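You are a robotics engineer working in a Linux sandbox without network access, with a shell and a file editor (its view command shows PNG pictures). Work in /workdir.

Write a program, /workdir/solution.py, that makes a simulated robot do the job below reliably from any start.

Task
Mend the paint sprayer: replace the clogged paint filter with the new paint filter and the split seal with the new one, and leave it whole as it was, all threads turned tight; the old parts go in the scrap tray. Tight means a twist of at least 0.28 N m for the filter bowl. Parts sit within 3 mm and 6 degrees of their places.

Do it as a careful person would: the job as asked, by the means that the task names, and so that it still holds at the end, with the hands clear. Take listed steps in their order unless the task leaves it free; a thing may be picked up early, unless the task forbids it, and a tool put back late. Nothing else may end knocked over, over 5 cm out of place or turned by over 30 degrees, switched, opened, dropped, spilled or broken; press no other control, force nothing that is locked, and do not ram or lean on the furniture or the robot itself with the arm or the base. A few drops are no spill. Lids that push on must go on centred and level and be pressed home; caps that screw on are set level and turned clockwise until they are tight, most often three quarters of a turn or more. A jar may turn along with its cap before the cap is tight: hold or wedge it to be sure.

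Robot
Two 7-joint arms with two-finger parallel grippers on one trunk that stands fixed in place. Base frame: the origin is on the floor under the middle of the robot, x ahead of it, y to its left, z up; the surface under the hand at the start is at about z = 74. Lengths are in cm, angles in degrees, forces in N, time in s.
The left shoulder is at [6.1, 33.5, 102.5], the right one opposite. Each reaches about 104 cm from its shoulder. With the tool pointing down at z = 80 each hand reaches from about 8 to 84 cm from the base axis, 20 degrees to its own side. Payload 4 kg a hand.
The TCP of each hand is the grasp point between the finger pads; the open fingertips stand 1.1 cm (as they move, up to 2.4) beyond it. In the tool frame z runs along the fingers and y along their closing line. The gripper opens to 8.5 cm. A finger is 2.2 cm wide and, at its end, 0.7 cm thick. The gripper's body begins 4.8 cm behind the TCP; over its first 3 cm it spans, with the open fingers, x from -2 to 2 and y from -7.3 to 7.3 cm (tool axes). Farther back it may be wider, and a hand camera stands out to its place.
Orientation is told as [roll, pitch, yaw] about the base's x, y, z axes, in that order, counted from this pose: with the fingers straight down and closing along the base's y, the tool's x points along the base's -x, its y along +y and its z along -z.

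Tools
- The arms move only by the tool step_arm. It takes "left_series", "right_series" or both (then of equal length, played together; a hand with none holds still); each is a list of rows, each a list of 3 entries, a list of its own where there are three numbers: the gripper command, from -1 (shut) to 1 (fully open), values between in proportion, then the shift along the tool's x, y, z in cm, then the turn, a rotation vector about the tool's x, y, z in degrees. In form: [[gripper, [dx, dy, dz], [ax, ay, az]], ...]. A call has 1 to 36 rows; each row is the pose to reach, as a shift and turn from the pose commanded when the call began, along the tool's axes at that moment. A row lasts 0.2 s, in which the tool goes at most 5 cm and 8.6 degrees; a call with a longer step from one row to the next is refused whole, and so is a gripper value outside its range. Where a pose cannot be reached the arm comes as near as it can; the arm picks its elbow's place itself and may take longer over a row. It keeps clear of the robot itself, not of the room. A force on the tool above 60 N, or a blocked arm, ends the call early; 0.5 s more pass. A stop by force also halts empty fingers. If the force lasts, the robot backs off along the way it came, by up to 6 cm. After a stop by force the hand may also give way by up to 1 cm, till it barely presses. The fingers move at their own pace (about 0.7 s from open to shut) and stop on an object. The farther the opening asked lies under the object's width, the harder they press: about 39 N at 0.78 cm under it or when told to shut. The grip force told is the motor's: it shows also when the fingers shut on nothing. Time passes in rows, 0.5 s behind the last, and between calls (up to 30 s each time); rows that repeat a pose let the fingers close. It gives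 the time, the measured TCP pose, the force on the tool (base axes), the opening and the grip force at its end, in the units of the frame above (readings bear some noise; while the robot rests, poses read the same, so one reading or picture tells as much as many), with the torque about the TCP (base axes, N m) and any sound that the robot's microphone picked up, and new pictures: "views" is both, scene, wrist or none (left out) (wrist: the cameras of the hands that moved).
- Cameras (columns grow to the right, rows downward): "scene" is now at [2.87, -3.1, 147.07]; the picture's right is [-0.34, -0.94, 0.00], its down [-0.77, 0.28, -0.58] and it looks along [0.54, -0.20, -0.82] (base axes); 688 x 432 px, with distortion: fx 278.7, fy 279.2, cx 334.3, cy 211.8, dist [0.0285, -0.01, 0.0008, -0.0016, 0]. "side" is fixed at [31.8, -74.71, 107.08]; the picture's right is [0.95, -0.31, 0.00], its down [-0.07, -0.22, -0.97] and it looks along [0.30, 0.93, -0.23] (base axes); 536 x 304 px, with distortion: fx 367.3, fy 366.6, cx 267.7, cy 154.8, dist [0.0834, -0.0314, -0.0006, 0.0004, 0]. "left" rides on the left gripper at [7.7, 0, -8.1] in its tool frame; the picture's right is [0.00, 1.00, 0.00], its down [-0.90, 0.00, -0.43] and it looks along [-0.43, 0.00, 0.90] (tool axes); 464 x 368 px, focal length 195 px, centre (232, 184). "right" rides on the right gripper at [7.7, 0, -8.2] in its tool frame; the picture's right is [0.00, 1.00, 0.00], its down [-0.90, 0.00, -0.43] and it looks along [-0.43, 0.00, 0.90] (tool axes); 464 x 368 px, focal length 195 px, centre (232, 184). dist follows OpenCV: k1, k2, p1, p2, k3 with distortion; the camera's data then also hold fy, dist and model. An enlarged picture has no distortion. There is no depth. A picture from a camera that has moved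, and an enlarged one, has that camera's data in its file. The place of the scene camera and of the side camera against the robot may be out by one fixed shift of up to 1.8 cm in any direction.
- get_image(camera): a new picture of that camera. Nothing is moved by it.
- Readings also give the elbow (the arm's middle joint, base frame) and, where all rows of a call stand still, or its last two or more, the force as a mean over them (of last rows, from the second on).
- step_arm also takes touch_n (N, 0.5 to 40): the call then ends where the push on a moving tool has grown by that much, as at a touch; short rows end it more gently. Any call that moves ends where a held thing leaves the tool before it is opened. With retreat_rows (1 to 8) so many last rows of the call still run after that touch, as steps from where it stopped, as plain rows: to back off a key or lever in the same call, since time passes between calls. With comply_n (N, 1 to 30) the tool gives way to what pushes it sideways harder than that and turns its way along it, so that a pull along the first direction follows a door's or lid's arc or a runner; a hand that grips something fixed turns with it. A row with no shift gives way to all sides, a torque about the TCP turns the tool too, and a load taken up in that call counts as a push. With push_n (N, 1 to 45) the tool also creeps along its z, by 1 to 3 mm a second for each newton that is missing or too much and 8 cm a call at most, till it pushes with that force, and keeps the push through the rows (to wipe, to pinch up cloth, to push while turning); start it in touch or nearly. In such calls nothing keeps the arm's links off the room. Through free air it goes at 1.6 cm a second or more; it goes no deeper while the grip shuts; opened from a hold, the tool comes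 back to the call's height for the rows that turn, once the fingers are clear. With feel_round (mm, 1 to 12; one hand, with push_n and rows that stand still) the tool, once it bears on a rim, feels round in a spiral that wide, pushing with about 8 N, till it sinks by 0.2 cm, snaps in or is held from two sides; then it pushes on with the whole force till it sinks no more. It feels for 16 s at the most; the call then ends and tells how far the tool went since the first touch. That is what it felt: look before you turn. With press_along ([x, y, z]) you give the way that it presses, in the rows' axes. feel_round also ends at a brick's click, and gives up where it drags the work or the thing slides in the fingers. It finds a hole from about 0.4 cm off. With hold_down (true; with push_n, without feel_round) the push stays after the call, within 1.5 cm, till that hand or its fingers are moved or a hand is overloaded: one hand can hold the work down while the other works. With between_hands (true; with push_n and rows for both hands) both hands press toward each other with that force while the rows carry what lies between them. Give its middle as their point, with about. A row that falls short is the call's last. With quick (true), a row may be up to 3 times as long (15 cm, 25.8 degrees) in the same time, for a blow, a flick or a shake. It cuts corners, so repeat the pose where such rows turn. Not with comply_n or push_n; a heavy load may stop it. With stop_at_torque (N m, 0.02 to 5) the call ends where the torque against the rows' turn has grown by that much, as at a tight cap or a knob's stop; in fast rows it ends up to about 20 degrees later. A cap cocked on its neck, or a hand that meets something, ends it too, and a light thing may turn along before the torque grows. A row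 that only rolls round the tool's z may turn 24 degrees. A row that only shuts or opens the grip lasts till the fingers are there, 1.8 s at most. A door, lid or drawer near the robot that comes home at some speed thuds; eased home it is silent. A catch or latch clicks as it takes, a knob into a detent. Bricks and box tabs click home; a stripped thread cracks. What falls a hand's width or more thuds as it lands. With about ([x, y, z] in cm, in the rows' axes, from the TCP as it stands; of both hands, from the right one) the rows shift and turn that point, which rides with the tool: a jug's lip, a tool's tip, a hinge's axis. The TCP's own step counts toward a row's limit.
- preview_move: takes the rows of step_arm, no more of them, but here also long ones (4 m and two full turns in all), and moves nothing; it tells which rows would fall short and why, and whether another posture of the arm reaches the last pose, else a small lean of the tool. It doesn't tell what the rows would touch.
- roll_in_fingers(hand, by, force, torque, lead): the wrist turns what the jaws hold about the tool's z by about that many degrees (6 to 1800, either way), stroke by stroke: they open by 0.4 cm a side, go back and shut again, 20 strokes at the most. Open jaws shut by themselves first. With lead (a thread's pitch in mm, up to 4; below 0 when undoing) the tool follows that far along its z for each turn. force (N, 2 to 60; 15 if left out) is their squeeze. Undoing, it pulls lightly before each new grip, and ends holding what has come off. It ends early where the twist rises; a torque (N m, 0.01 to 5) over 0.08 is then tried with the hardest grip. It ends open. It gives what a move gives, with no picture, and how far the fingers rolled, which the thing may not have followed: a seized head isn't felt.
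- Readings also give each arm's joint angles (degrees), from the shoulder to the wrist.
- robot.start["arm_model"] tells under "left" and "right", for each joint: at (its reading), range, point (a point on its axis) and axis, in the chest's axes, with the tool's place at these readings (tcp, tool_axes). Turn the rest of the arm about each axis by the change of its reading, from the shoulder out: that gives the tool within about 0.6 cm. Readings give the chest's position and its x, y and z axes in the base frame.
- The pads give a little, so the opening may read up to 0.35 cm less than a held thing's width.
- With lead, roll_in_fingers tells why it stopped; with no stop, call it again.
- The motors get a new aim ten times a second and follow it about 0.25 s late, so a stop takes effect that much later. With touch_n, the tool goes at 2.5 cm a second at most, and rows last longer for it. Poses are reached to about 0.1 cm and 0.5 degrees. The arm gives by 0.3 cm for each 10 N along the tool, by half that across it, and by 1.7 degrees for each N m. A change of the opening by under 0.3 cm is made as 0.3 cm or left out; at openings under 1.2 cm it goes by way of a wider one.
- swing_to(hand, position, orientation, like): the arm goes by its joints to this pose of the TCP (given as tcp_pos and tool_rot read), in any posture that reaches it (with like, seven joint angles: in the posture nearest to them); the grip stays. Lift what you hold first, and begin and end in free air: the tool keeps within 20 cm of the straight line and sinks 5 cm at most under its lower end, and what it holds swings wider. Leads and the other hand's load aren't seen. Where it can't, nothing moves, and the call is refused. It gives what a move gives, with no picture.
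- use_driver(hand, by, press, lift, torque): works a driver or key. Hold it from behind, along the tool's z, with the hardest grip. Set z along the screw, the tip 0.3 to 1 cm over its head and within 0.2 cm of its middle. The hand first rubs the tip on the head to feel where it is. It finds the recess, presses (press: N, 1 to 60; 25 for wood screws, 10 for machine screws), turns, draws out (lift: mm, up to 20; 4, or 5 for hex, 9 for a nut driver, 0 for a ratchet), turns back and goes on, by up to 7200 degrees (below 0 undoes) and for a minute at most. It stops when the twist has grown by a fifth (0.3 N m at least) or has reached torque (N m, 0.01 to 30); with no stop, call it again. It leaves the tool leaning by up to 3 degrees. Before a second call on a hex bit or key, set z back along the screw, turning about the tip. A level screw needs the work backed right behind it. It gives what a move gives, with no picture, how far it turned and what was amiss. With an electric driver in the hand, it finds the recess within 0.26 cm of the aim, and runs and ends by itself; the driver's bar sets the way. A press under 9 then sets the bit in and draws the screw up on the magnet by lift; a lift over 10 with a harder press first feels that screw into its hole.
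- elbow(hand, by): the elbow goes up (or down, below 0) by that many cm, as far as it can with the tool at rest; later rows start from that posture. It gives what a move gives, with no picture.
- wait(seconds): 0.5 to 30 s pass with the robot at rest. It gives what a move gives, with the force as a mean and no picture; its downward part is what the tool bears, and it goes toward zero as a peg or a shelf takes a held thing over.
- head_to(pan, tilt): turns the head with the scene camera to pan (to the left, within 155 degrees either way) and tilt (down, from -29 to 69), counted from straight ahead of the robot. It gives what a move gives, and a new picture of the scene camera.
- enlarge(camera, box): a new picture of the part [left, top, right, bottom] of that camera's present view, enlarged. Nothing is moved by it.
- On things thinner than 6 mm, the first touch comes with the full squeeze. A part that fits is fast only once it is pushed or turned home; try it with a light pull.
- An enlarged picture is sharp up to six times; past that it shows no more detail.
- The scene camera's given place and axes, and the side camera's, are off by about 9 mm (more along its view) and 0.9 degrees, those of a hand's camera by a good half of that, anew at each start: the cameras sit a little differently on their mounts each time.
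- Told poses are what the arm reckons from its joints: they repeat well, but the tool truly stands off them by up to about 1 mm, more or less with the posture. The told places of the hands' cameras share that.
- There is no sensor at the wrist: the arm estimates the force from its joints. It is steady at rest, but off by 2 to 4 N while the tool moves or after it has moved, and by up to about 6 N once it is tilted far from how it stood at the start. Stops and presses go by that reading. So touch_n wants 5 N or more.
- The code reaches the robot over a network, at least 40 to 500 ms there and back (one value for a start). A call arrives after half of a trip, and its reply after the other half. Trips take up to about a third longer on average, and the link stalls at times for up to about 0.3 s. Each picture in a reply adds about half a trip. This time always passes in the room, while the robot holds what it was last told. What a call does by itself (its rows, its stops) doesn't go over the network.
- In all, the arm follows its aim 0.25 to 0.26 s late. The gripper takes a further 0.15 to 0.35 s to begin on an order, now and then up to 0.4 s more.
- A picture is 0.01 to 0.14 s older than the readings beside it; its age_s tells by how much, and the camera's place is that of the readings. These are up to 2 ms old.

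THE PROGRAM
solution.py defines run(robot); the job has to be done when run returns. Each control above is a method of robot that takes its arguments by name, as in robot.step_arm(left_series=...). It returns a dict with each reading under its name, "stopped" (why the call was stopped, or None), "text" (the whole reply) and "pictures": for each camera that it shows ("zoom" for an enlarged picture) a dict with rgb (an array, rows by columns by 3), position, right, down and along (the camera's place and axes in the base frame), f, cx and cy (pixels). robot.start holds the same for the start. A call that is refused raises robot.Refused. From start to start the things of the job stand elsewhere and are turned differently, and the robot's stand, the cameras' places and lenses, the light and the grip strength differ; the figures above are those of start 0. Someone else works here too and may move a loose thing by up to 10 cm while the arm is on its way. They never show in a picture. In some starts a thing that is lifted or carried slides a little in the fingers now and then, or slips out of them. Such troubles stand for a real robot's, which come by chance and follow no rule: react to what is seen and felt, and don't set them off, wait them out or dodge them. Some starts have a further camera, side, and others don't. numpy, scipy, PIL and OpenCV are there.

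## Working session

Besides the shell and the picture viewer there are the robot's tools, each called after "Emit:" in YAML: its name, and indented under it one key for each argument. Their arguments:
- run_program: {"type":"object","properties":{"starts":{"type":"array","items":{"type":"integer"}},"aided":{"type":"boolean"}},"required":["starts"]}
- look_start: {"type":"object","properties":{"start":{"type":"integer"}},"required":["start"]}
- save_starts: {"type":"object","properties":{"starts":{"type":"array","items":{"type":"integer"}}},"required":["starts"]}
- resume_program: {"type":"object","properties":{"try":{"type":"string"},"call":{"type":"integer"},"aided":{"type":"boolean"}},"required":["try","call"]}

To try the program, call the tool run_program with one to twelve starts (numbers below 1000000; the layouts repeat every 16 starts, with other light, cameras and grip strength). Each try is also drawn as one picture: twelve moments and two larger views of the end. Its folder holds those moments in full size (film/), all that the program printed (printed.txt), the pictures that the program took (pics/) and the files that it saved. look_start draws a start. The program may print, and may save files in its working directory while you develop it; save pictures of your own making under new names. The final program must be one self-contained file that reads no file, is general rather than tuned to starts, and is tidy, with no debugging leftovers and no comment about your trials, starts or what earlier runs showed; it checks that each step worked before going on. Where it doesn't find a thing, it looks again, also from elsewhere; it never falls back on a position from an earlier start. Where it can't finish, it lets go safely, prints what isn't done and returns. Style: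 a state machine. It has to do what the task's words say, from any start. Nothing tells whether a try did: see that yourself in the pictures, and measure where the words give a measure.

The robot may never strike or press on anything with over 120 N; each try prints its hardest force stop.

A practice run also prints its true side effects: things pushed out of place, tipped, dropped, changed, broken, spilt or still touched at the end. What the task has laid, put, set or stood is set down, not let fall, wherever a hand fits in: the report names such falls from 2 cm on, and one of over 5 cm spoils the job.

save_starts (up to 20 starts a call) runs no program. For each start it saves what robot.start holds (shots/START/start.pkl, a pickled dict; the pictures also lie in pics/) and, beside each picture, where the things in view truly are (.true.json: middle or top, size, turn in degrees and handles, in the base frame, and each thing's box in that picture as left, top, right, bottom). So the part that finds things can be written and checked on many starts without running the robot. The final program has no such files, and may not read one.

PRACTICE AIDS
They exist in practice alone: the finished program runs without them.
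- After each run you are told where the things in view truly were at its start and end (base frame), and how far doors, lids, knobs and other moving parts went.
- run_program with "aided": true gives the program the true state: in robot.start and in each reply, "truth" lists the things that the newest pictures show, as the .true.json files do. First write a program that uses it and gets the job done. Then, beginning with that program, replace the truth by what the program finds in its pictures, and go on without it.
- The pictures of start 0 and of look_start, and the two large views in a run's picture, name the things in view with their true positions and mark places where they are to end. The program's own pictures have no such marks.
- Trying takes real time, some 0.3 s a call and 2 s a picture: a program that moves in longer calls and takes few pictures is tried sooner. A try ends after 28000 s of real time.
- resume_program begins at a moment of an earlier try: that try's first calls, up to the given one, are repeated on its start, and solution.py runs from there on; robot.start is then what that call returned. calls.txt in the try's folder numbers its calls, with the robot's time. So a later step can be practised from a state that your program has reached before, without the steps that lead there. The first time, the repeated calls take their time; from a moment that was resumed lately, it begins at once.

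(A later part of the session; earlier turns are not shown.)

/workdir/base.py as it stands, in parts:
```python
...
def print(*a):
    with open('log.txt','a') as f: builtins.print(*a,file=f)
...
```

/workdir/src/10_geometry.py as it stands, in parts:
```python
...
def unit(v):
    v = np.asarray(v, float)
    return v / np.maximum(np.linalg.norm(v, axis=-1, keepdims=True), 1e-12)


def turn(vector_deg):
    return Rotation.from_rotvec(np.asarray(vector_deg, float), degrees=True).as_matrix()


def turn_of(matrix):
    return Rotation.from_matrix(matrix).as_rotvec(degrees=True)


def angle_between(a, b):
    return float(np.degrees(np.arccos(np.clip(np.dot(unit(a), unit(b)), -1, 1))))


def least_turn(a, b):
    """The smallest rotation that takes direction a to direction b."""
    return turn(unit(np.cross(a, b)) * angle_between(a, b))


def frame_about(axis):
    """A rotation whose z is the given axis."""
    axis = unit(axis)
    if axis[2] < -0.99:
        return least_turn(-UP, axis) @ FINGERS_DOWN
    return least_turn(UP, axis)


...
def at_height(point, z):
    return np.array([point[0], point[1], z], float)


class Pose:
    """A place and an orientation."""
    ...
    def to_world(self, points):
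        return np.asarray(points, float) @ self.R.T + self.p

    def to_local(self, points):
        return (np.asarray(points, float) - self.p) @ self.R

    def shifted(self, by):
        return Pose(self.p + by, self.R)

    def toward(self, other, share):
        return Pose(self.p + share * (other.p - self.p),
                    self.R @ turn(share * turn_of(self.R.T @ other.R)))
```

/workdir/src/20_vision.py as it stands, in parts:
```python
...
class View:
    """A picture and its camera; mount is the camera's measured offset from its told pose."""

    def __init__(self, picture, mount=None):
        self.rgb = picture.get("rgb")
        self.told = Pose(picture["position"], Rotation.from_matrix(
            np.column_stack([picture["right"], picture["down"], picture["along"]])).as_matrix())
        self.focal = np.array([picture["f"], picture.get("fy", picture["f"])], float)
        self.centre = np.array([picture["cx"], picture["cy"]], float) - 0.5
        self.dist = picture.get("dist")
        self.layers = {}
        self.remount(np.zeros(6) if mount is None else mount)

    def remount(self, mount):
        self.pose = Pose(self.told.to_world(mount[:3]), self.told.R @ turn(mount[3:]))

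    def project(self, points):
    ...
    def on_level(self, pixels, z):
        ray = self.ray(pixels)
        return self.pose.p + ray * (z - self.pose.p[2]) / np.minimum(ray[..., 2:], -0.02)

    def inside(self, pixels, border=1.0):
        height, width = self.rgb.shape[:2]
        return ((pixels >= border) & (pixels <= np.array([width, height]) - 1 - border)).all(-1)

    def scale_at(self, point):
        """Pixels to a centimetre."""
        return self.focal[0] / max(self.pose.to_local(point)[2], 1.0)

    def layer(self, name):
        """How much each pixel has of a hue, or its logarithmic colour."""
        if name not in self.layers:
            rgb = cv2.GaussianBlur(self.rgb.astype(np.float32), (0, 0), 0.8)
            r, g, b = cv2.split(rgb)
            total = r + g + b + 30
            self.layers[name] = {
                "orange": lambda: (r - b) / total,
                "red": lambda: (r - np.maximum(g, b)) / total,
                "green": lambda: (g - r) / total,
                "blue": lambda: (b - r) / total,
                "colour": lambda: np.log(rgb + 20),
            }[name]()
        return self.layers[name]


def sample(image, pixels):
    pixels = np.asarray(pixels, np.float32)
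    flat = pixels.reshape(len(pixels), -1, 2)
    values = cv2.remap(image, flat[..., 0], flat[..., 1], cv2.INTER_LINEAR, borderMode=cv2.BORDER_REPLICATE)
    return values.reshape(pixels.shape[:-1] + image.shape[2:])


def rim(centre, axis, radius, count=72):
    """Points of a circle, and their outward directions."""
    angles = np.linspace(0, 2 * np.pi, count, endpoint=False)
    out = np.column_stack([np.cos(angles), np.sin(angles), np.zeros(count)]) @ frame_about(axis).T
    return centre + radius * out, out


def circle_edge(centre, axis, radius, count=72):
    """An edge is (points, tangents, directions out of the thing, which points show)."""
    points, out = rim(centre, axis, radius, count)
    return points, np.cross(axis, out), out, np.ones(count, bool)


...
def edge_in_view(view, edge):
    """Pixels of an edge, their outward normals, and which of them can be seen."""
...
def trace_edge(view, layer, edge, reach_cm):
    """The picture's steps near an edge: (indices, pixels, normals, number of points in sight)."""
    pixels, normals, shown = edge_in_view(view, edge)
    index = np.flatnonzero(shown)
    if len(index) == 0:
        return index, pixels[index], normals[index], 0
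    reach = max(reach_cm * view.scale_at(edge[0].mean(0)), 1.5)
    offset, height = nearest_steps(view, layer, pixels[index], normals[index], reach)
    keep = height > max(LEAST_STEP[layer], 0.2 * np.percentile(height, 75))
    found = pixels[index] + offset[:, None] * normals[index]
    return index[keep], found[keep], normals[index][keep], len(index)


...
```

View /tmp/m.png

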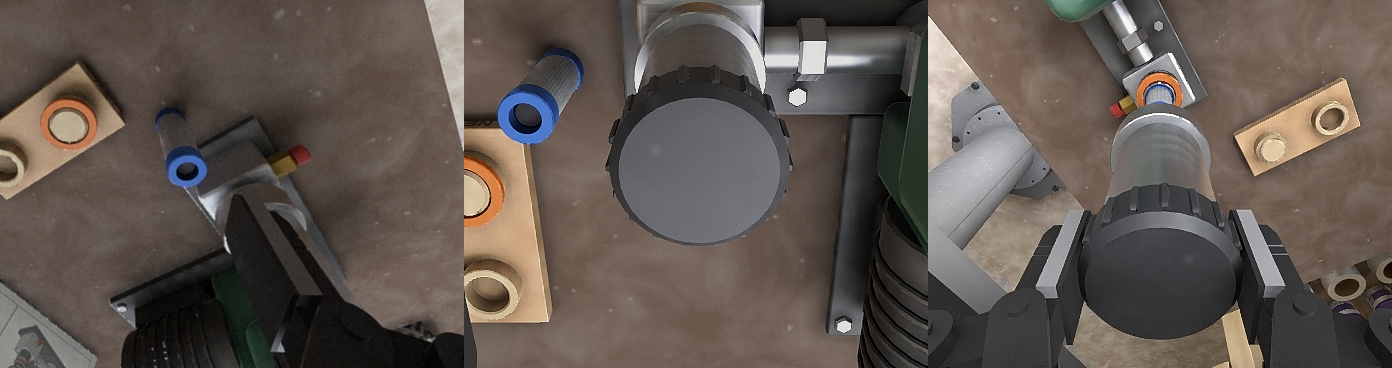

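```bash
cd /workdir; cat > src/00_header.py <<'E'
"""Mends the paint sprayer: a new filter and a new seal go under the filter bowl.

The job is a state machine (class Job). Things are found by their colour and measured by
fitting their outlines to the pictures of the hand cameras, whose mounts are calibrated first.
Grips and routes are chosen against a model of the bench. Lengths are in cm, angles in degrees.
"""
import itertools

import cv2
import numpy as np
from scipy.spatial.transform import Rotation

UP = np.array([0.0, 0.0, 1.0])
FINGERS_DOWN = np.diag([-1.0, 1.0, -1.0])
BENCH_Z = 74.0
TALLEST = 17.5                  # over the bench, nothing of the job stands higher

# The sprayer, from the foot of its neck: x toward the motor's end, y toward the gearbox.
SPRAYER_BOXES = {
    "plate": ((-4.0, -3.7, 0.0), (4.0, 18.7, 0.8)),
    "motor plate": ((4.0, 7.4, 0.0), (19.2, 18.7, 0.8)),
    "manifold": ((-2.6, -2.6, 0.8), (2.6, 2.6, 4.6)),
    "outlet": ((-6.0, -0.9, 1.7), (-2.6, 0.9, 3.5)),
    "pipe": ((-1.3, 2.6, 0.8), (1.3, 10.5, 4.0)),
    "pump": ((-2.4, 10.5, 0.8), (2.4, 15.5, 7.0)),
    "gearbox": ((-3.0, 8.5, 6.7), (6.2, 18.0, 12.3)),
    "pedestal": ((3.0, 8.6, 0.8), (6.3, 17.5, 7.0)),
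    "motor": ((6.2, 8.4, 0.8), (17.9, 17.7, 12.4)),
}
GEARBOX_ROUNDING = 1.3
NECK_STEPS = ((2.1, 4.6, 6.2), (1.8, 6.2, 6.8), (1.45, 6.8, 7.7))     # radius, foot, top
NECK_TOP_RIMS = ((1.44, 7.66), (1.31, 7.68), (1.23, 7.54))            # radius, height
NECK_SIDE_RIMS = ((2.03, 6.17), (1.79, 6.76), (1.45, 6.8))
NECK_SEAT = 6.8                 # the seal and the filter stand at this height
NECK_TOP = 7.7
BOWL_HOME = 5.2                 # the height of the tight bowl's lower edge
THREAD_LENGTH = 0.8
THREAD_PITCH_MM = 2
TIGHT_TORQUE = 0.5              # N m

# The block on whose peg the new seal waits, from the peg's foot: x toward its empty socket.
BLOCK_BOX = ((-3.1, -2.8, 0.0), (9.1, 2.8, 1.2))
PEG_RADIUS, PEG_SHOULDER = 1.75, 2.4
SOCKET_AT, SOCKET_RADIUS, SOCKET_TOP = 6.0, 1.7, 2.5

TRAY_HALF, TRAY_WALL, TRAY_HEIGHT, TRAY_FLOOR = 6.5, 0.5, 3.0, 0.4

FILTER_RADIUS, FILTER_LENGTH, FILTER_CAP = 1.2, 7.2, 0.92
SEAL_RADIUS, SEAL_BORE, SEAL_THICKNESS = 2.06, 1.49, 0.48
BOWL_LENGTH, CAP_RADIUS, CAP_FACE, CAP_HEIGHT = 10.8, 2.48, 2.24, 1.8
BARREL_RADIUS, COLLAR_RADIUS, COLLAR_HEIGHT = 2.25, 2.7, 2.2

FULL_OPENING = 8.5
PAD_HALF_WIDTH = 1.1

HUES = {                        # from, to (degrees), least saturation, least brightness
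    "orange": (11, 33, 0.52, 55),
    "red": (335, 371, 0.33, 35),
    "green": (115, 178, 0.22, 25),
    "blue": (203, 245, 0.40, 30),
}
LEAST_STEP = {"orange": 0.015, "red": 0.015, "green": 0.008, "blue": 0.015, "colour": 0.04}


class Setback(Exception):
    """A step did not work out; it may be tried again."""


E
cat >> src/10_geometry.py <<'E'

    def carrying(self, other):
        """The pose that other, given in this frame, has outside it."""
        return Pose(self.to_world(other.p), self.R @ other.R)

    def inverse(self):
        return Pose(-self.p @ self.R, self.R.T)


def level_pose(place, heading):
    return Pose(place, turn(UP * heading))


def heading_of(direction):
    return float(np.degrees(np.arctan2(direction[1], direction[0])))


def wrapped(angle):
    return (angle + 180.0) % 360.0 - 180.0


class Box:
    def __init__(self, name, pose, low, high):
        low, high = np.array(low, float), np.array(high, float)
        self.name, self.half = name, (high - low) / 2
        self.pose = Pose(pose.to_world((low + high) / 2), pose.R)

    def distance(self, points):
        over = np.abs(self.pose.to_local(points)) - self.half
        return np.linalg.norm(np.maximum(over, 0), axis=-1) + np.minimum(over.max(-1), 0)

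    def surface(self, spacing):
        ticks = [np.linspace(-h, h, int(np.ceil(2 * h / spacing)) + 1) for h in self.half]
        grid = np.array(list(itertools.product(*ticks)))
        return self.pose.to_world(grid[np.isclose(np.abs(grid), self.half).any(1)])


class Cylinder:
    def __init__(self, name, centre, axis, radius, length):
        self.name, self.centre, self.axis = name, np.array(centre, float), unit(axis)
        self.radius, self.length = radius, length

    def distance(self, points):
        offset = points - self.centre
        along = offset @ self.axis
        wide = np.sqrt(np.maximum(np.sum(offset * offset, -1) - along ** 2, 0)) - self.radius
        long = np.abs(along) - self.length / 2
        return np.hypot(np.maximum(wide, 0), np.maximum(long, 0)) + np.minimum(np.maximum(wide, long), 0)

    def surface(self, spacing):
        levels = np.linspace(-0.5, 0.5, int(np.ceil(self.length / spacing)) + 1) * self.length
        count = max(8, int(2 * np.pi * self.radius / spacing))
        return np.concatenate([rim(self.centre + h * self.axis, self.axis, self.radius, count)[0] for h in levels])


def rim(centre, axis, radius, count=72):
    """Points of a circle, and their outward directions."""
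    angles = np.linspace(0, 2 * np.pi, count, endpoint=False)
    out = np.column_stack([np.cos(angles), np.sin(angles), np.zeros(count)]) @ frame_about(axis).T
    return centre + radius * out, out


def in_sight(eye, points, solids, spare=0.35):
    """Which points the eye sees past the solids; the last bit of each ray is spared."""
    rays = points - eye
    lengths = np.linalg.norm(rays, axis=-1, keepdims=True)
    gone = np.full_like(lengths, 2.6)
    clear = np.ones(lengths.shape, bool)
    for _ in range(70 if solids else 0):
        live = (clear & (gone < lengths - spare))[..., 0]
        if not live.any():
            break
        here = eye + rays[live] / lengths[live] * gone[live]
        room = np.min([solid.distance(here) for solid in solids], axis=0)[:, None]
        clear[live] = room > 0
        gone[live] += np.maximum(room, 0.2)
    return clear[..., 0]


E
python3 - <<'E'
s=open('/workdir/src/20_vision.py').read()
a=s.index('def rim(centre'); b=s.index('def circle_edge')
s=s[:a]+s[b:]
s=s.replace('''    def __init__(self, picture, mount=None):
        self.rgb = picture.get("rgb")
''','''    def __init__(self, picture, mount=None):
        self.rgb = picture["rgb"]
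        self.blockers = []
''')
s=s.replace('''    def layer(self, name):''','''    def sees(self, points):
        return self.inside(self.project(points)) & in_sight(self.pose.p, points, self.blockers)

    def hue_mask(self, name):
        low, high, saturation, brightness = HUES[name]
        if "hsv" not in self.layers:
            self.layers["hsv"] = cv2.cvtColor(cv2.GaussianBlur(self.rgb.astype(np.float32), (0, 0), 0.8),
                                              cv2.COLOR_RGB2HSV)
        h, s, v = cv2.split(self.layers["hsv"])
        return ((h - low) % 360 <= high - low) & (s >= saturation) & (v >= brightness)

    def layer(self, name):''')
s=s.replace('''    pixels, normals, shown = edge_in_view(view, edge)
    index = np.flatnonzero(shown)
    if len(index) == 0:''','''    pixels, normals, shown = edge_in_view(view, edge)
    index = np.flatnonzero(shown)
    index = index[view.sees(edge[0][index])]
    if len(index) == 0:''')
s+='''

def match_edge(view, edge, shifts, blur_cm):
    """How well the picture's steps follow the edge when it is moved by each of the shifts."""
    points, tangents, out, shown = edge
    _, normals, _ = edge_in_view(view, (points + shifts.mean(0), tangents, out, shown))
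    points, normals = points[shown], normals[shown]
    blur = max(blur_cm * view.scale_at(points[0] + shifts.mean(0)), 0.5)
    smooth = cv2.GaussianBlur(view.layer("colour"), (0, 0), blur)
    slopes = [cv2.Sobel(smooth, cv2.CV_32F, dx, 1 - dx) * (blur + 1) / 8 for dx in (1, 0)]
    scores = []
    for chunk in np.array_split(shifts, len(shifts) // 2000 + 1):
        pixels = view.project(chunk[:, None] + points)
        gx, gy = (sample(slope, pixels) for slope in slopes)
        nx, ny = normals[:, :1], normals[:, 1:]
        across, along = np.linalg.norm(gx * nx + gy * ny, axis=2), np.linalg.norm(gx * ny - gy * nx, axis=2)
        step = np.maximum(across - along, 0) * view.inside(pixels)
        scores.append(np.mean(step / (step + 0.1), axis=1))
    return np.concatenate(scores)


def level_grid(half, step):
    ticks = np.arange(-half, half + step / 2, step)
    return np.array([(x, y, 0.0) for x in ticks for y in ticks])


def blobs(mask, least=6):
    """The pixels of each patch of the mask, the largest first."""
    count, labels, stats, _ = cv2.connectedComponentsWithStats(mask.astype(np.uint8))
    order = sorted(range(1, count), key=lambda i: -stats[i, cv2.CC_STAT_AREA])[:25]
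    return [np.argwhere(labels == i)[:, ::-1].astype(float) for i in order if stats[i, cv2.CC_STAT_AREA] >= least]


def footprint(view, pixels, z):
    """The rectangle that pixels cover on a level: middle, long side, short side, heading of the long side."""
    hull = cv2.convexHull(pixels.astype(np.float32))[:, 0]
    (x, y), (a, b), heading = cv2.minAreaRect(view.on_level(hull, z)[:, :2].astype(np.float32))
    return np.array([x, y, z]), max(a, b), min(a, b), heading + (90 if b > a else 0)


def painted(view, points):
    """The mask of the convex outline of some points."""
    mask = np.zeros(view.rgb.shape[:2], np.uint8)
    corners = np.clip(view.project(points), -4000, 4000)
    cv2.fillConvexPoly(mask, cv2.convexHull(np.round(corners * 8).astype(np.int32)), 1, shift=3)
    return mask > 0


'''
open('/workdir/src/20_vision.py','w').write(s)
E
cat > src/30_arm.py <<'E'
# ---------------------------------------------------------------- the arms

def fingertip(opening):
    """How far the fingertips stand beyond the TCP."""
    swing = -0.094 + opening / 11.43
    return 5.715 * np.sqrt(1 - swing ** 2) - 3.24


def hand_boxes(pose, opening):
    """The hand and the wrist as boxes."""
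    half, tip = opening / 2, fingertip(opening)
    spans = [((-2.0, -4.0, -8.0), (2.0, 4.0, -4.8)),
             ((-3.7, -3.7, -16.0), (3.7, 3.7, -7.8)),
             ((-4.4, -4.4, -35.0), (4.4, 4.4, -16.0)),
             ((-5.5, -2.0, -11.8), (-3.0, 2.0, -7.4)),
             ((3.5, -4.7, -16.5), (8.2, 4.7, -13.2)),
             ((3.5, -1.0, -12.5), (7.0, 1.0, -9.0)),
             ((6.2, -2.2, -10.8), (9.8, 2.2, -7.4))]
    fingers = [(PAD_HALF_WIDTH, half, half + 0.7, tip - 3.75, tip),
               (0.8, half + 0.7, half + 1.3, tip - 3.75, tip - 1.0),
               (1.6, half + 0.3, half + 2.3, tip - 5.0, tip - 3.4),
               (2.0, half * 0.5, half + 3.1, -4.8, tip - 4.6),
               (1.6, 3.0, 6.0 + 0.15 * opening, -9.5 + 0.3 * (FULL_OPENING - opening), -4.2)]
    for x, inner, outer, back, front in fingers:
        spans += [((-x, inner, back), (x, outer, front)), ((-x, -outer, back), (x, -inner, front))]
    return [Box("hand", pose, low, high) for low, high in spans]


@functools.lru_cache(maxsize=None)
def hand_points(tenths):
    """Points over the hand in its own frame, at an opening given in mm."""
    boxes = hand_boxes(Pose(np.zeros(3), np.eye(3)), tenths / 10)
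    return np.concatenate([box.surface(1.1 if box.half.max() < 2.1 else 2.2 if box.half.max() < 5 else 4.4)
                           for box in boxes])


def split_attitude(R):
    """A tool orientation as its lean from straight down (a level rotation vector) and its heading."""
    lean = least_turn(-UP, R[:, 2])
    return turn_of(lean), heading_of(-(lean.T @ R)[:, 0])


def attitude(lean, heading):
    return turn(lean) @ turn(UP * heading) @ FINGERS_DOWN


def straight(start, goal, step=2.5, degrees=7.0):
    """The poses of a straight move."""
    count = max(np.linalg.norm(goal.p - start.p) / step, np.linalg.norm(turn_of(start.R.T @ goal.R)) / degrees)
    count = max(int(np.ceil(count)), 1)
    return [start.toward(goal, i / count) for i in range(1, count + 1)]


class Arm:
    """One arm with its hand and camera."""

    def __init__(self, robot, side):
        self.robot, self.side = robot, side
        self.outward = 1.0 if side == "left" else -1.0
        start = robot.start
        model = start["arm_model"][side]
        chest = Pose(start["chest position"], np.array(start["chest axes"]).T)
        joints = chest.to_world(model["point"])
        self.shoulder = joints[1]
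        self.upper, self.fore = np.linalg.norm(joints[3] - joints[1]), np.linalg.norm(joints[5] - joints[3])
        self.wrist_length = np.linalg.norm(chest.to_world(model["tcp"]) - joints[5])
        self.read(start)
        picture = start["pictures"].get(side) or robot.get_image(camera=side)["pictures"][side]
        self.lens = dict(picture)
        self.camera = self.pose.inverse().carrying(View(picture).told)
        self.mount = np.zeros(6)
        self.grip = float(np.clip(self.opening / FULL_OPENING * 2 - 1, -1, 1))
        self.rest = Pose([34.0, 40.0 * self.outward, 112.0], attitude(np.zeros(3), 45.0 * self.outward))

    def read(self, reply):
        self.pose = Pose(reply[self.side + "_tcp_pos"],
                         Rotation.from_euler("xyz", reply[self.side + "_tool_rot"], degrees=True).as_matrix()
                         @ FINGERS_DOWN)
        self.opening = reply[self.side + "_opening"]
        self.force = np.array(reply[self.side + "_contact_force"])
        self.torque = np.array(reply[self.side + "_wrist_torque"])
        self.roll = self.outward * reply[self.side + "_joint angles"][6]
        return reply

    # -- what the arm can reach

    def posture(self, pose):
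        """Spare length of the arm, bend of the wrist and roll of the hand at a pose."""
        tool_z = pose.R[:, 2]
        span = pose.p - self.wrist_length * tool_z - self.shoulder
        length, longest = np.linalg.norm(span), self.upper + self.fore
        along = span / length
        usable = min(length, longest - 0.01)
        foot = (self.upper ** 2 - self.fore ** 2 + usable ** 2) / (2 * usable)
        side = unit(np.cross(UP, along))
        bulge = unit(np.cross(along, side) + 0.18 * self.outward * side)
        forearm = unit(usable * along - foot * along - np.sqrt(max(self.upper ** 2 - foot ** 2, 0)) * bulge)
        hinge = np.cross(forearm, tool_z) @ pose.R
        return longest - length, angle_between(forearm, tool_z), wrapped(270 - heading_of(hinge))

    def strain(self, pose):
        """Nought for an easy pose, infinite for one that is out of reach."""
        spare, bend, roll = self.posture(pose)
        if spare < 1.2 or not 15 < bend < 111 or abs(roll) > 156:
            return np.inf
        return 0.2 * max(4.0 - spare, 0) ** 2 + 0.005 * max(bend - 98, 0) ** 2 + 0.001 * max(abs(roll) - 125, 0) ** 2

    def drawn_in(self, pose, spare=2.0):
        """The pose, moved level toward the shoulder as far as its reach needs."""
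        span = pose.p - self.wrist_length * pose.R[:, 2] - self.shoulder
        widest = np.sqrt(max((self.upper + self.fore - spare) ** 2 - span[2] ** 2, 1.0))
        level = at_height(span, 0)
        return pose.shifted(-unit(level) * max(np.linalg.norm(level) - widest, 0))

    def eye(self, pose):
        return pose.carrying(self.camera).to_world(self.mount[:3])

    # -- moving

    def follow(self, poses, hold=1, **options):
        """Plays the poses; gives the reason for an early stop, or None."""
        poses = list(poses)
        while poses:
            start, rows = self.pose, []
            for pose in poses[:36 - hold]:
                turned = turn_of(start.R.T @ pose.R)
                if rows and np.linalg.norm(turned) > 160:
                    break
                rows.append([self.grip, start.to_local(pose.p).tolist(), turned.tolist()])
            poses = poses[len(rows):]
            reply = self.read(self.robot.step_arm(**{self.side + "_series": rows + rows[-1:] * hold},
                                                  views="none", **options))
            if reply["stopped"]:
                return reply["stopped"]
            if "out of reach" in reply["text"] and np.linalg.norm(start.to_world(rows[-1][1]) - self.pose.p) > 0.6:
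                return "the way is out of reach"
        return None

    def go(self, poses, **options):
        stop = self.follow(poses, **options)
        if stop:
            raise Setback(f"the {self.side} hand was stopped: {stop}")

    def shift(self, by, step=2.5, **options):
        self.go(straight(self.pose, self.pose.shifted(by), step), **options)

    def settle(self, goal, within=0.02):
        """Trims the pose in free air till it reads as the goal."""
        for _ in range(4):
            if (np.linalg.norm(goal.p - self.pose.p) < within
                    and np.linalg.norm(turn_of(self.pose.R.T @ goal.R)) < 10 * within):
                return
            self.go(straight(self.pose, goal, 1.5))

    def feel(self, by, newtons=6.0, step=0.15):
        """Moves gently till a touch; tells whether there was one."""
        return self.follow(straight(self.pose, self.pose.shifted(by), step), touch_n=newtons) is not None

    def set_opening(self, width):
        self.grip = float(np.clip(width / FULL_OPENING * 2 - 1, -1, 1))
        self.follow([self.pose], hold=2)

    # -- looking

    def look(self, points=None):
        """A picture from the hand's camera, enlarged on the points if there are any."""
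        if points is None:
            picture = self.robot.get_image(camera=self.side)["pictures"][self.side]
        else:
            whole = View(self.lens)
            whole.told = self.pose.carrying(self.camera)
            whole.remount(self.mount)
            picture = enlarged(self.robot, self.side, whole, points)
        view = View(picture, self.mount)
        view.tool = view.told.carrying(self.camera.inverse())
        view.hand = hand_boxes(view.tool, self.opening)
        view.blockers = list(view.hand)
        return view


def enlarged(robot, camera, whole, points):
    height, width = whole.rgb.shape[:2]
    pixels, size = whole.project(points), np.array([width, height])
    half = np.clip((pixels.max(0) - pixels.min(0)) / 2, size / 12, size / 2)
    middle = np.clip((pixels.max(0) + pixels.min(0)) / 2, half, size - half)
    box = [int(v) for v in np.concatenate([middle - half, middle + half])]
    return robot.enlarge(camera=camera, box=box)["pictures"]["zoom"]


def ball(centre, radius):
    return centre + radius * np.vstack([np.eye(3), -np.eye(3)])


E
sed -i 's/^import itertools/import functools\nimport itertools/' src/00_header.py
cat > devlib.py <<'E'
import pickle, json, glob, os, sys, time
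from PIL import Image
for _f in sorted(glob.glob('/workdir/src/*.py')): exec(compile(open(_f).read(),_f,'exec'))
np.set_printoptions(precision=2,suppress=True,linewidth=170)
def draw(img,v,P,col=(0,255,0),s=1):
    for u in v.project(P):
        if np.all(np.abs(u)<5000): cv2.circle(img,(int(round(((u[0]+.5)*s-.5)*16)),int(round(((u[1]+.5)*s-.5)*16))),10,col,-1,cv2.LINE_AA,4)
def big(v,s): return cv2.resize(v.rgb,None,fx=s,fy=s,interpolation=cv2.INTER_CUBIC)
def show(ims,cols,name='/tmp/m.png'):
    h=max(i.shape[0] for i in ims); w=max(i.shape[1] for i in ims)
    W=np.zeros((h*((len(ims)+cols-1)//cols),w*cols,3),np.uint8)
    for k,i in enumerate(ims): W[(k//cols)*h:(k//cols)*h+i.shape[0],(k%cols)*w:(k%cols)*w+i.shape[1]]=i
    cv2.imwrite(name,W[...,::-1])
def wirebox(img,v,b,col=(255,255,0),s=1):
    C=b.pose.to_world(np.array(list(itertools.product(*zip(-b.half,b.half)))))
    if (v.pose.to_local(C)[:,2]<1).any(): return
    U=(v.project(C)+.5)*s-.5
    for i in range(8):
        for k in (1,2,4):
            if not i&k: cv2.line(img,tuple(np.round(U[i]).astype(int).tolist()),tuple(np.round(U[i|k]).astype(int).tolist()),col,1,cv2.LINE_AA)
def load(path):
    j=json.load(open(path+'.json')); j['rgb']=np.array(Image.open(path+'.png').convert('RGB'))
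    for k in ('position','right','down','along'): j[k]=np.array(j[k])
    return j
def truth_of(i):
    seen={}
    for f in glob.glob(f'/workdir/shots/{i}/pics/*.true.json'):
        for t in json.load(open(f))['things']:
            if 'centre' in t: seen[t['name']]=t
    return seen
E
cat > t1.py <<'E'
from devlib import *
class Rb: pass
for i in [0,1,7,13]:
    r=Rb(); r.start=pickle.load(open(f'shots/{i}/start.pkl','rb'))
    for s in ('left','right'):
        a=Arm(r,s); q=r.start[s+'_joint angles']; print(i,s,np.array(a.posture(a.pose)),q[5],a.roll,a.camera.p,turn_of(a.camera.R),len(hand_points(40)))
# hue statistics
ims=[]
for i in range(16):
    s=pickle.load(open(f'shots/{i}/start.pkl','rb')); T=truth_of(i); v=View(s['pictures']['right' if i%2 else 'left'])
    im=v.rgb//2
    for n,c in (('orange',(255,160,0)),('red',(255,0,0)),('green',(0,255,0)),('blue',(0,100,255))): im[v.hue_mask(n)]=c
    u=v.project(np.array(T['filter bowl']['centre'])+[3,-5,-8]).astype(int); x0=np.clip(u[0]-130,0,464-260); ims.append(im[100:300,x0:x0+260])
show(ims,6)
E
python3 t1.py
```

```text
0 left [ 14.17  94.48 148.21] 94.2 150.9 [ 7.66 -0.   -8.17] [-20.12 -20.02  88.37] 876
0 right [  16.17   94.6  -153.68] 94.7 -152.4 [ 7.71  0.11 -8.13] [-20.08 -20.09  88.35] 876
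1 left [ 20.53  83.67 152.23] 83.3 155.9 [ 7.64  0.05 -8.16] [-20.06 -19.92  88.51] 876
1 right [  16.27   89.96 -148.69] 89.9 -148.4 [ 7.66  0.04 -8.14] [-20.07 -19.92  88.43] 876
7 left [ 17.93  87.28 180.  ] 87.2 -165.0 [ 7.73  0.03 -8.17] [-20.13 -19.99  88.24] 876
7 right [  15.11   84.94 -126.12] 84.5 -134.1 [ 7.73  0.02 -8.18] [-20.04 -19.99  88.3 ] 876
13 left [ 16.43  98.41 139.9 ] 98.0 148.5 [ 7.7   0.02 -8.14] [-19.95 -19.99  88.44] 876
13 right [  15.58   98.25 -138.12] 97.9 -146.3 [ 7.73 -0.03 -8.18] [-19.96 -19.92  88.43] 876
```

View /tmp/m.png

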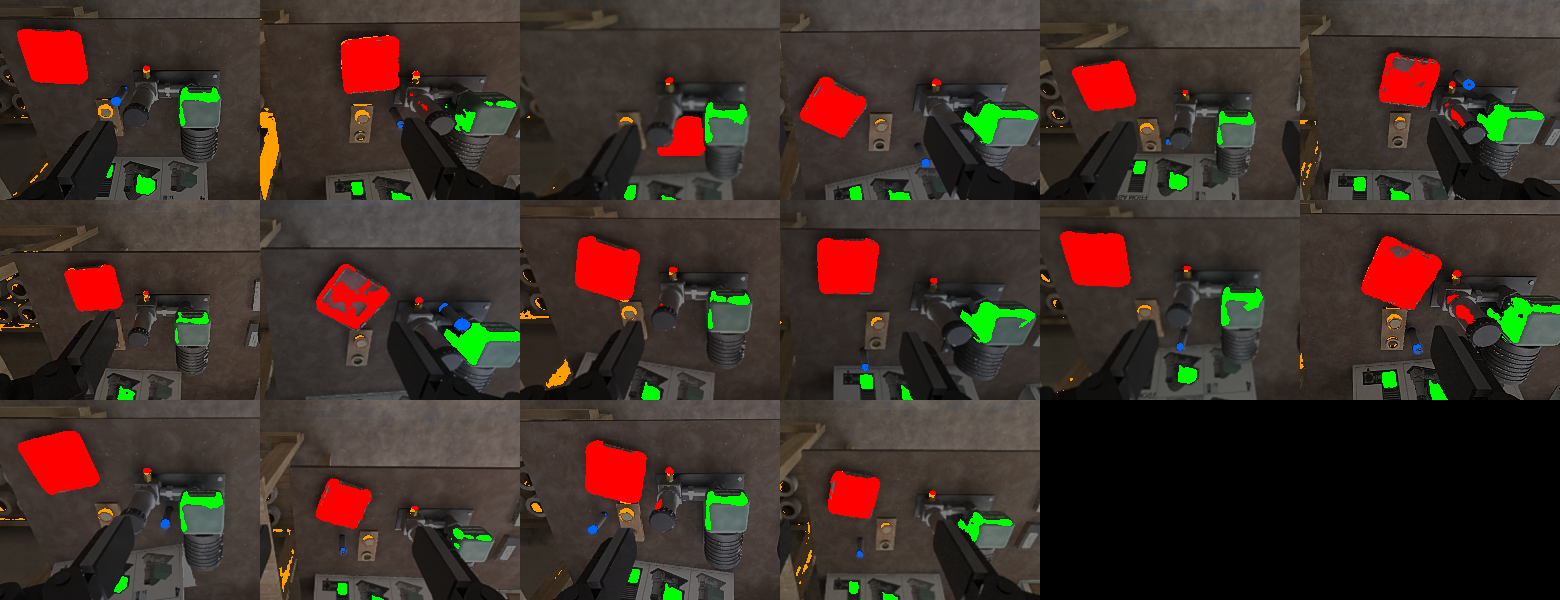

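```bash
cd /workdir && ls && ls src && cat src/00_header.py src/10_geometry.py
```

```text
base.py
dev_util.py
devlib.py
exp.py
meas1.py
meas2.py
meas3.py
meas4.py
meas5.py
meas6.py
mont.py
pics
runs
shots
solution.py
src
start0
t1.py
00_header.py
10_geometry.py
20_vision.py
30_arm.py
"""Mends the paint sprayer: a new filter and a new seal go under the filter bowl.

The job is a state machine (class Job). Things are found by their colour and measured by
fitting their outlines to the pictures of the hand cameras, whose mounts are calibrated first.
Grips and routes are chosen against a model of the bench. Lengths are in cm, angles in degrees.
"""
import functools
import itertools

import cv2
import numpy as np
from scipy.spatial.transform import Rotation

UP = np.array([0.0, 0.0, 1.0])
FINGERS_DOWN = np.diag([-1.0, 1.0, -1.0])
BENCH_Z = 74.0
TALLEST = 17.5                  # over the bench, nothing of the job stands higher

# The sprayer, from the foot of its neck: x toward the motor's end, y toward the gearbox.
SPRAYER_BOXES = {
    "plate": ((-4.0, -3.7, 0.0), (4.0, 18.7, 0.8)),
    "motor plate": ((4.0, 7.4, 0.0), (19.2, 18.7, 0.8)),
    "manifold": ((-2.6, -2.6, 0.8), (2.6, 2.6, 4.6)),
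    "outlet": ((-6.0, -0.9, 1.7), (-2.6, 0.9, 3.5)),
    "pipe": ((-1.3, 2.6, 0.8), (1.3, 10.5, 4.0)),
    "pump": ((-2.4, 10.5, 0.8), (2.4, 15.5, 7.0)),
    "gearbox": ((-3.0, 8.5, 6.7), (6.2, 18.0, 12.3)),
    "pedestal": ((3.0, 8.6, 0.8), (6.3, 17.5, 7.0)),
    "motor": ((6.2, 8.4, 0.8), (17.9, 17.7, 12.4)),
}
GEARBOX_ROUNDING = 1.3
NECK_STEPS = ((2.1, 4.6, 6.2), (1.8, 6.2, 6.8), (1.45, 6.8, 7.7))     # radius, foot, top
NECK_TOP_RIMS = ((1.44, 7.66), (1.31, 7.68), (1.23, 7.54))            # radius, height
NECK_SIDE_RIMS = ((2.03, 6.17), (1.79, 6.76), (1.45, 6.8))
NECK_SEAT = 6.8                 # the seal and the filter stand at this height
NECK_TOP = 7.7
BOWL_HOME = 5.2                 # the height of the tight bowl's lower edge
THREAD_LENGTH = 0.8
THREAD_PITCH_MM = 2
TIGHT_TORQUE = 0.5              # N m

# The block on whose peg the new seal waits, from the peg's foot: x toward its empty socket.
BLOCK_BOX = ((-3.1, -2.8, 0.0), (9.1, 2.8, 1.2))
PEG_RADIUS, PEG_SHOULDER = 1.75, 2.4
SOCKET_AT, SOCKET_RADIUS, SOCKET_TOP = 6.0, 1.7, 2.5

TRAY_HALF, TRAY_WALL, TRAY_HEIGHT, TRAY_FLOOR = 6.5, 0.5, 3.0, 0.4

FILTER_RADIUS, FILTER_LENGTH, FILTER_CAP = 1.2, 7.2, 0.92
SEAL_RADIUS, SEAL_BORE, SEAL_THICKNESS = 2.06, 1.49, 0.48
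BOWL_LENGTH, CAP_RADIUS, CAP_FACE, CAP_HEIGHT = 10.8, 2.48, 2.24, 1.8
BARREL_RADIUS, COLLAR_RADIUS, COLLAR_HEIGHT = 2.25, 2.7, 2.2

FULL_OPENING = 8.5
PAD_HALF_WIDTH = 1.1

HUES = {                        # from, to (degrees), least saturation, least brightness
    "orange": (11, 33, 0.52, 55),
    "red": (335, 371, 0.33, 35),
    "green": (115, 178, 0.22, 25),
    "blue": (203, 245, 0.40, 30),
}
LEAST_STEP = {"orange": 0.015, "red": 0.015, "green": 0.008, "blue": 0.015, "colour": 0.04}


class Setback(Exception):
    """A step did not work out; it may be tried again."""


# ---------------------------------------------------------------- geometry

def unit(v):
    v = np.asarray(v, float)
    return v / np.maximum(np.linalg.norm(v, axis=-1, keepdims=True), 1e-12)


def turn(vector_deg):
    return Rotation.from_rotvec(np.asarray(vector_deg, float), degrees=True).as_matrix()


def turn_of(matrix):
    return Rotation.from_matrix(matrix).as_rotvec(degrees=True)


def angle_between(a, b):
    return float(np.degrees(np.arccos(np.clip(np.dot(unit(a), unit(b)), -1, 1))))


def least_turn(a, b):
    """The smallest rotation that takes direction a to direction b."""
    return turn(unit(np.cross(a, b)) * angle_between(a, b))


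def frame_about(axis):
    """A rotation whose z is the given axis."""
    axis = unit(axis)
    if axis[2] < -0.99:
        return least_turn(-UP, axis) @ FINGERS_DOWN
    return least_turn(UP, axis)


def flat_distance(a, b):
    return float(np.hypot(a[0] - b[0], a[1] - b[1]))


def at_height(point, z):
    return np.array([point[0], point[1], z], float)


class Pose:
    """A place and an orientation."""

    def __init__(self, p, R):
        self.p, self.R = np.array(p, float), np.array(R, float)

    def to_world(self, points):
        return np.asarray(points, float) @ self.R.T + self.p

    def to_local(self, points):
        return (np.asarray(points, float) - self.p) @ self.R

    def shifted(self, by):
        return Pose(self.p + by, self.R)

    def toward(self, other, share):
        return Pose(self.p + share * (other.p - self.p),
                    self.R @ turn(share * turn_of(self.R.T @ other.R)))

    def carrying(self, other):
        """The pose that other, given in this frame, has outside it."""
        return Pose(self.to_world(other.p), self.R @ other.R)

    def inverse(self):
        return Pose(-self.p @ self.R, self.R.T)


def level_pose(place, heading):
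    return Pose(place, turn(UP * heading))


def heading_of(direction):
    return float(np.degrees(np.arctan2(direction[1], direction[0])))


def wrapped(angle):
    return (angle + 180.0) % 360.0 - 180.0


class Box:
    def __init__(self, name, pose, low, high):
        low, high = np.array(low, float), np.array(high, float)
        self.name, self.half = name, (high - low) / 2
        self.pose = Pose(pose.to_world((low + high) / 2), pose.R)

    def distance(self, points):
        over = np.abs(self.pose.to_local(points)) - self.half
        return np.linalg.norm(np.maximum(over, 0), axis=-1) + np.minimum(over.max(-1), 0)

    def surface(self, spacing):
        ticks = [np.linspace(-h, h, int(np.ceil(2 * h / spacing)) + 1) for h in self.half]
        grid = np.array(list(itertools.product(*ticks)))
        return self.pose.to_world(grid[np.isclose(np.abs(grid), self.half).any(1)])


class Cylinder:
    def __init__(self, name, centre, axis, radius, length):
        self.name, self.centre, self.axis = name, np.array(centre, float), unit(axis)
        self.radius, self.length = radius, length

    def distance(self, points):
        offset = points - self.centre
        along = offset @ self.axis
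        wide = np.sqrt(np.maximum(np.sum(offset * offset, -1) - along ** 2, 0)) - self.radius
        long = np.abs(along) - self.length / 2
        return np.hypot(np.maximum(wide, 0), np.maximum(long, 0)) + np.minimum(np.maximum(wide, long), 0)

    def surface(self, spacing):
        levels = np.linspace(-0.5, 0.5, int(np.ceil(self.length / spacing)) + 1) * self.length
        count = max(8, int(2 * np.pi * self.radius / spacing))
        return np.concatenate([rim(self.centre + h * self.axis, self.axis, self.radius, count)[0] for h in levels])


def rim(centre, axis, radius, count=72):
    """Points of a circle, and their outward directions."""
    angles = np.linspace(0, 2 * np.pi, count, endpoint=False)
    out = np.column_stack([np.cos(angles), np.sin(angles), np.zeros(count)]) @ frame_about(axis).T
    return centre + radius * out, out


def in_sight(eye, points, solids, spare=0.35):
    """Which points the eye sees past the solids; the last bit of each ray is spared."""
    rays = points - eye
    lengths = np.linalg.norm(rays, axis=-1, keepdims=True)
    gone = np.full_like(lengths, 2.6)
    clear = np.ones(lengths.shape, bool)
    for _ in range(70 if solids else 0):
        live = (clear & (gone < lengths - spare))[..., 0]
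        if not live.any():
            break
        here = eye + rays[live] / lengths[live] * gone[live]
        room = np.min([solid.distance(here) for solid in solids], axis=0)[:, None]
        clear[live] = room > 0
        gone[live] += np.maximum(room, 0.2)
    return clear[..., 0]
```

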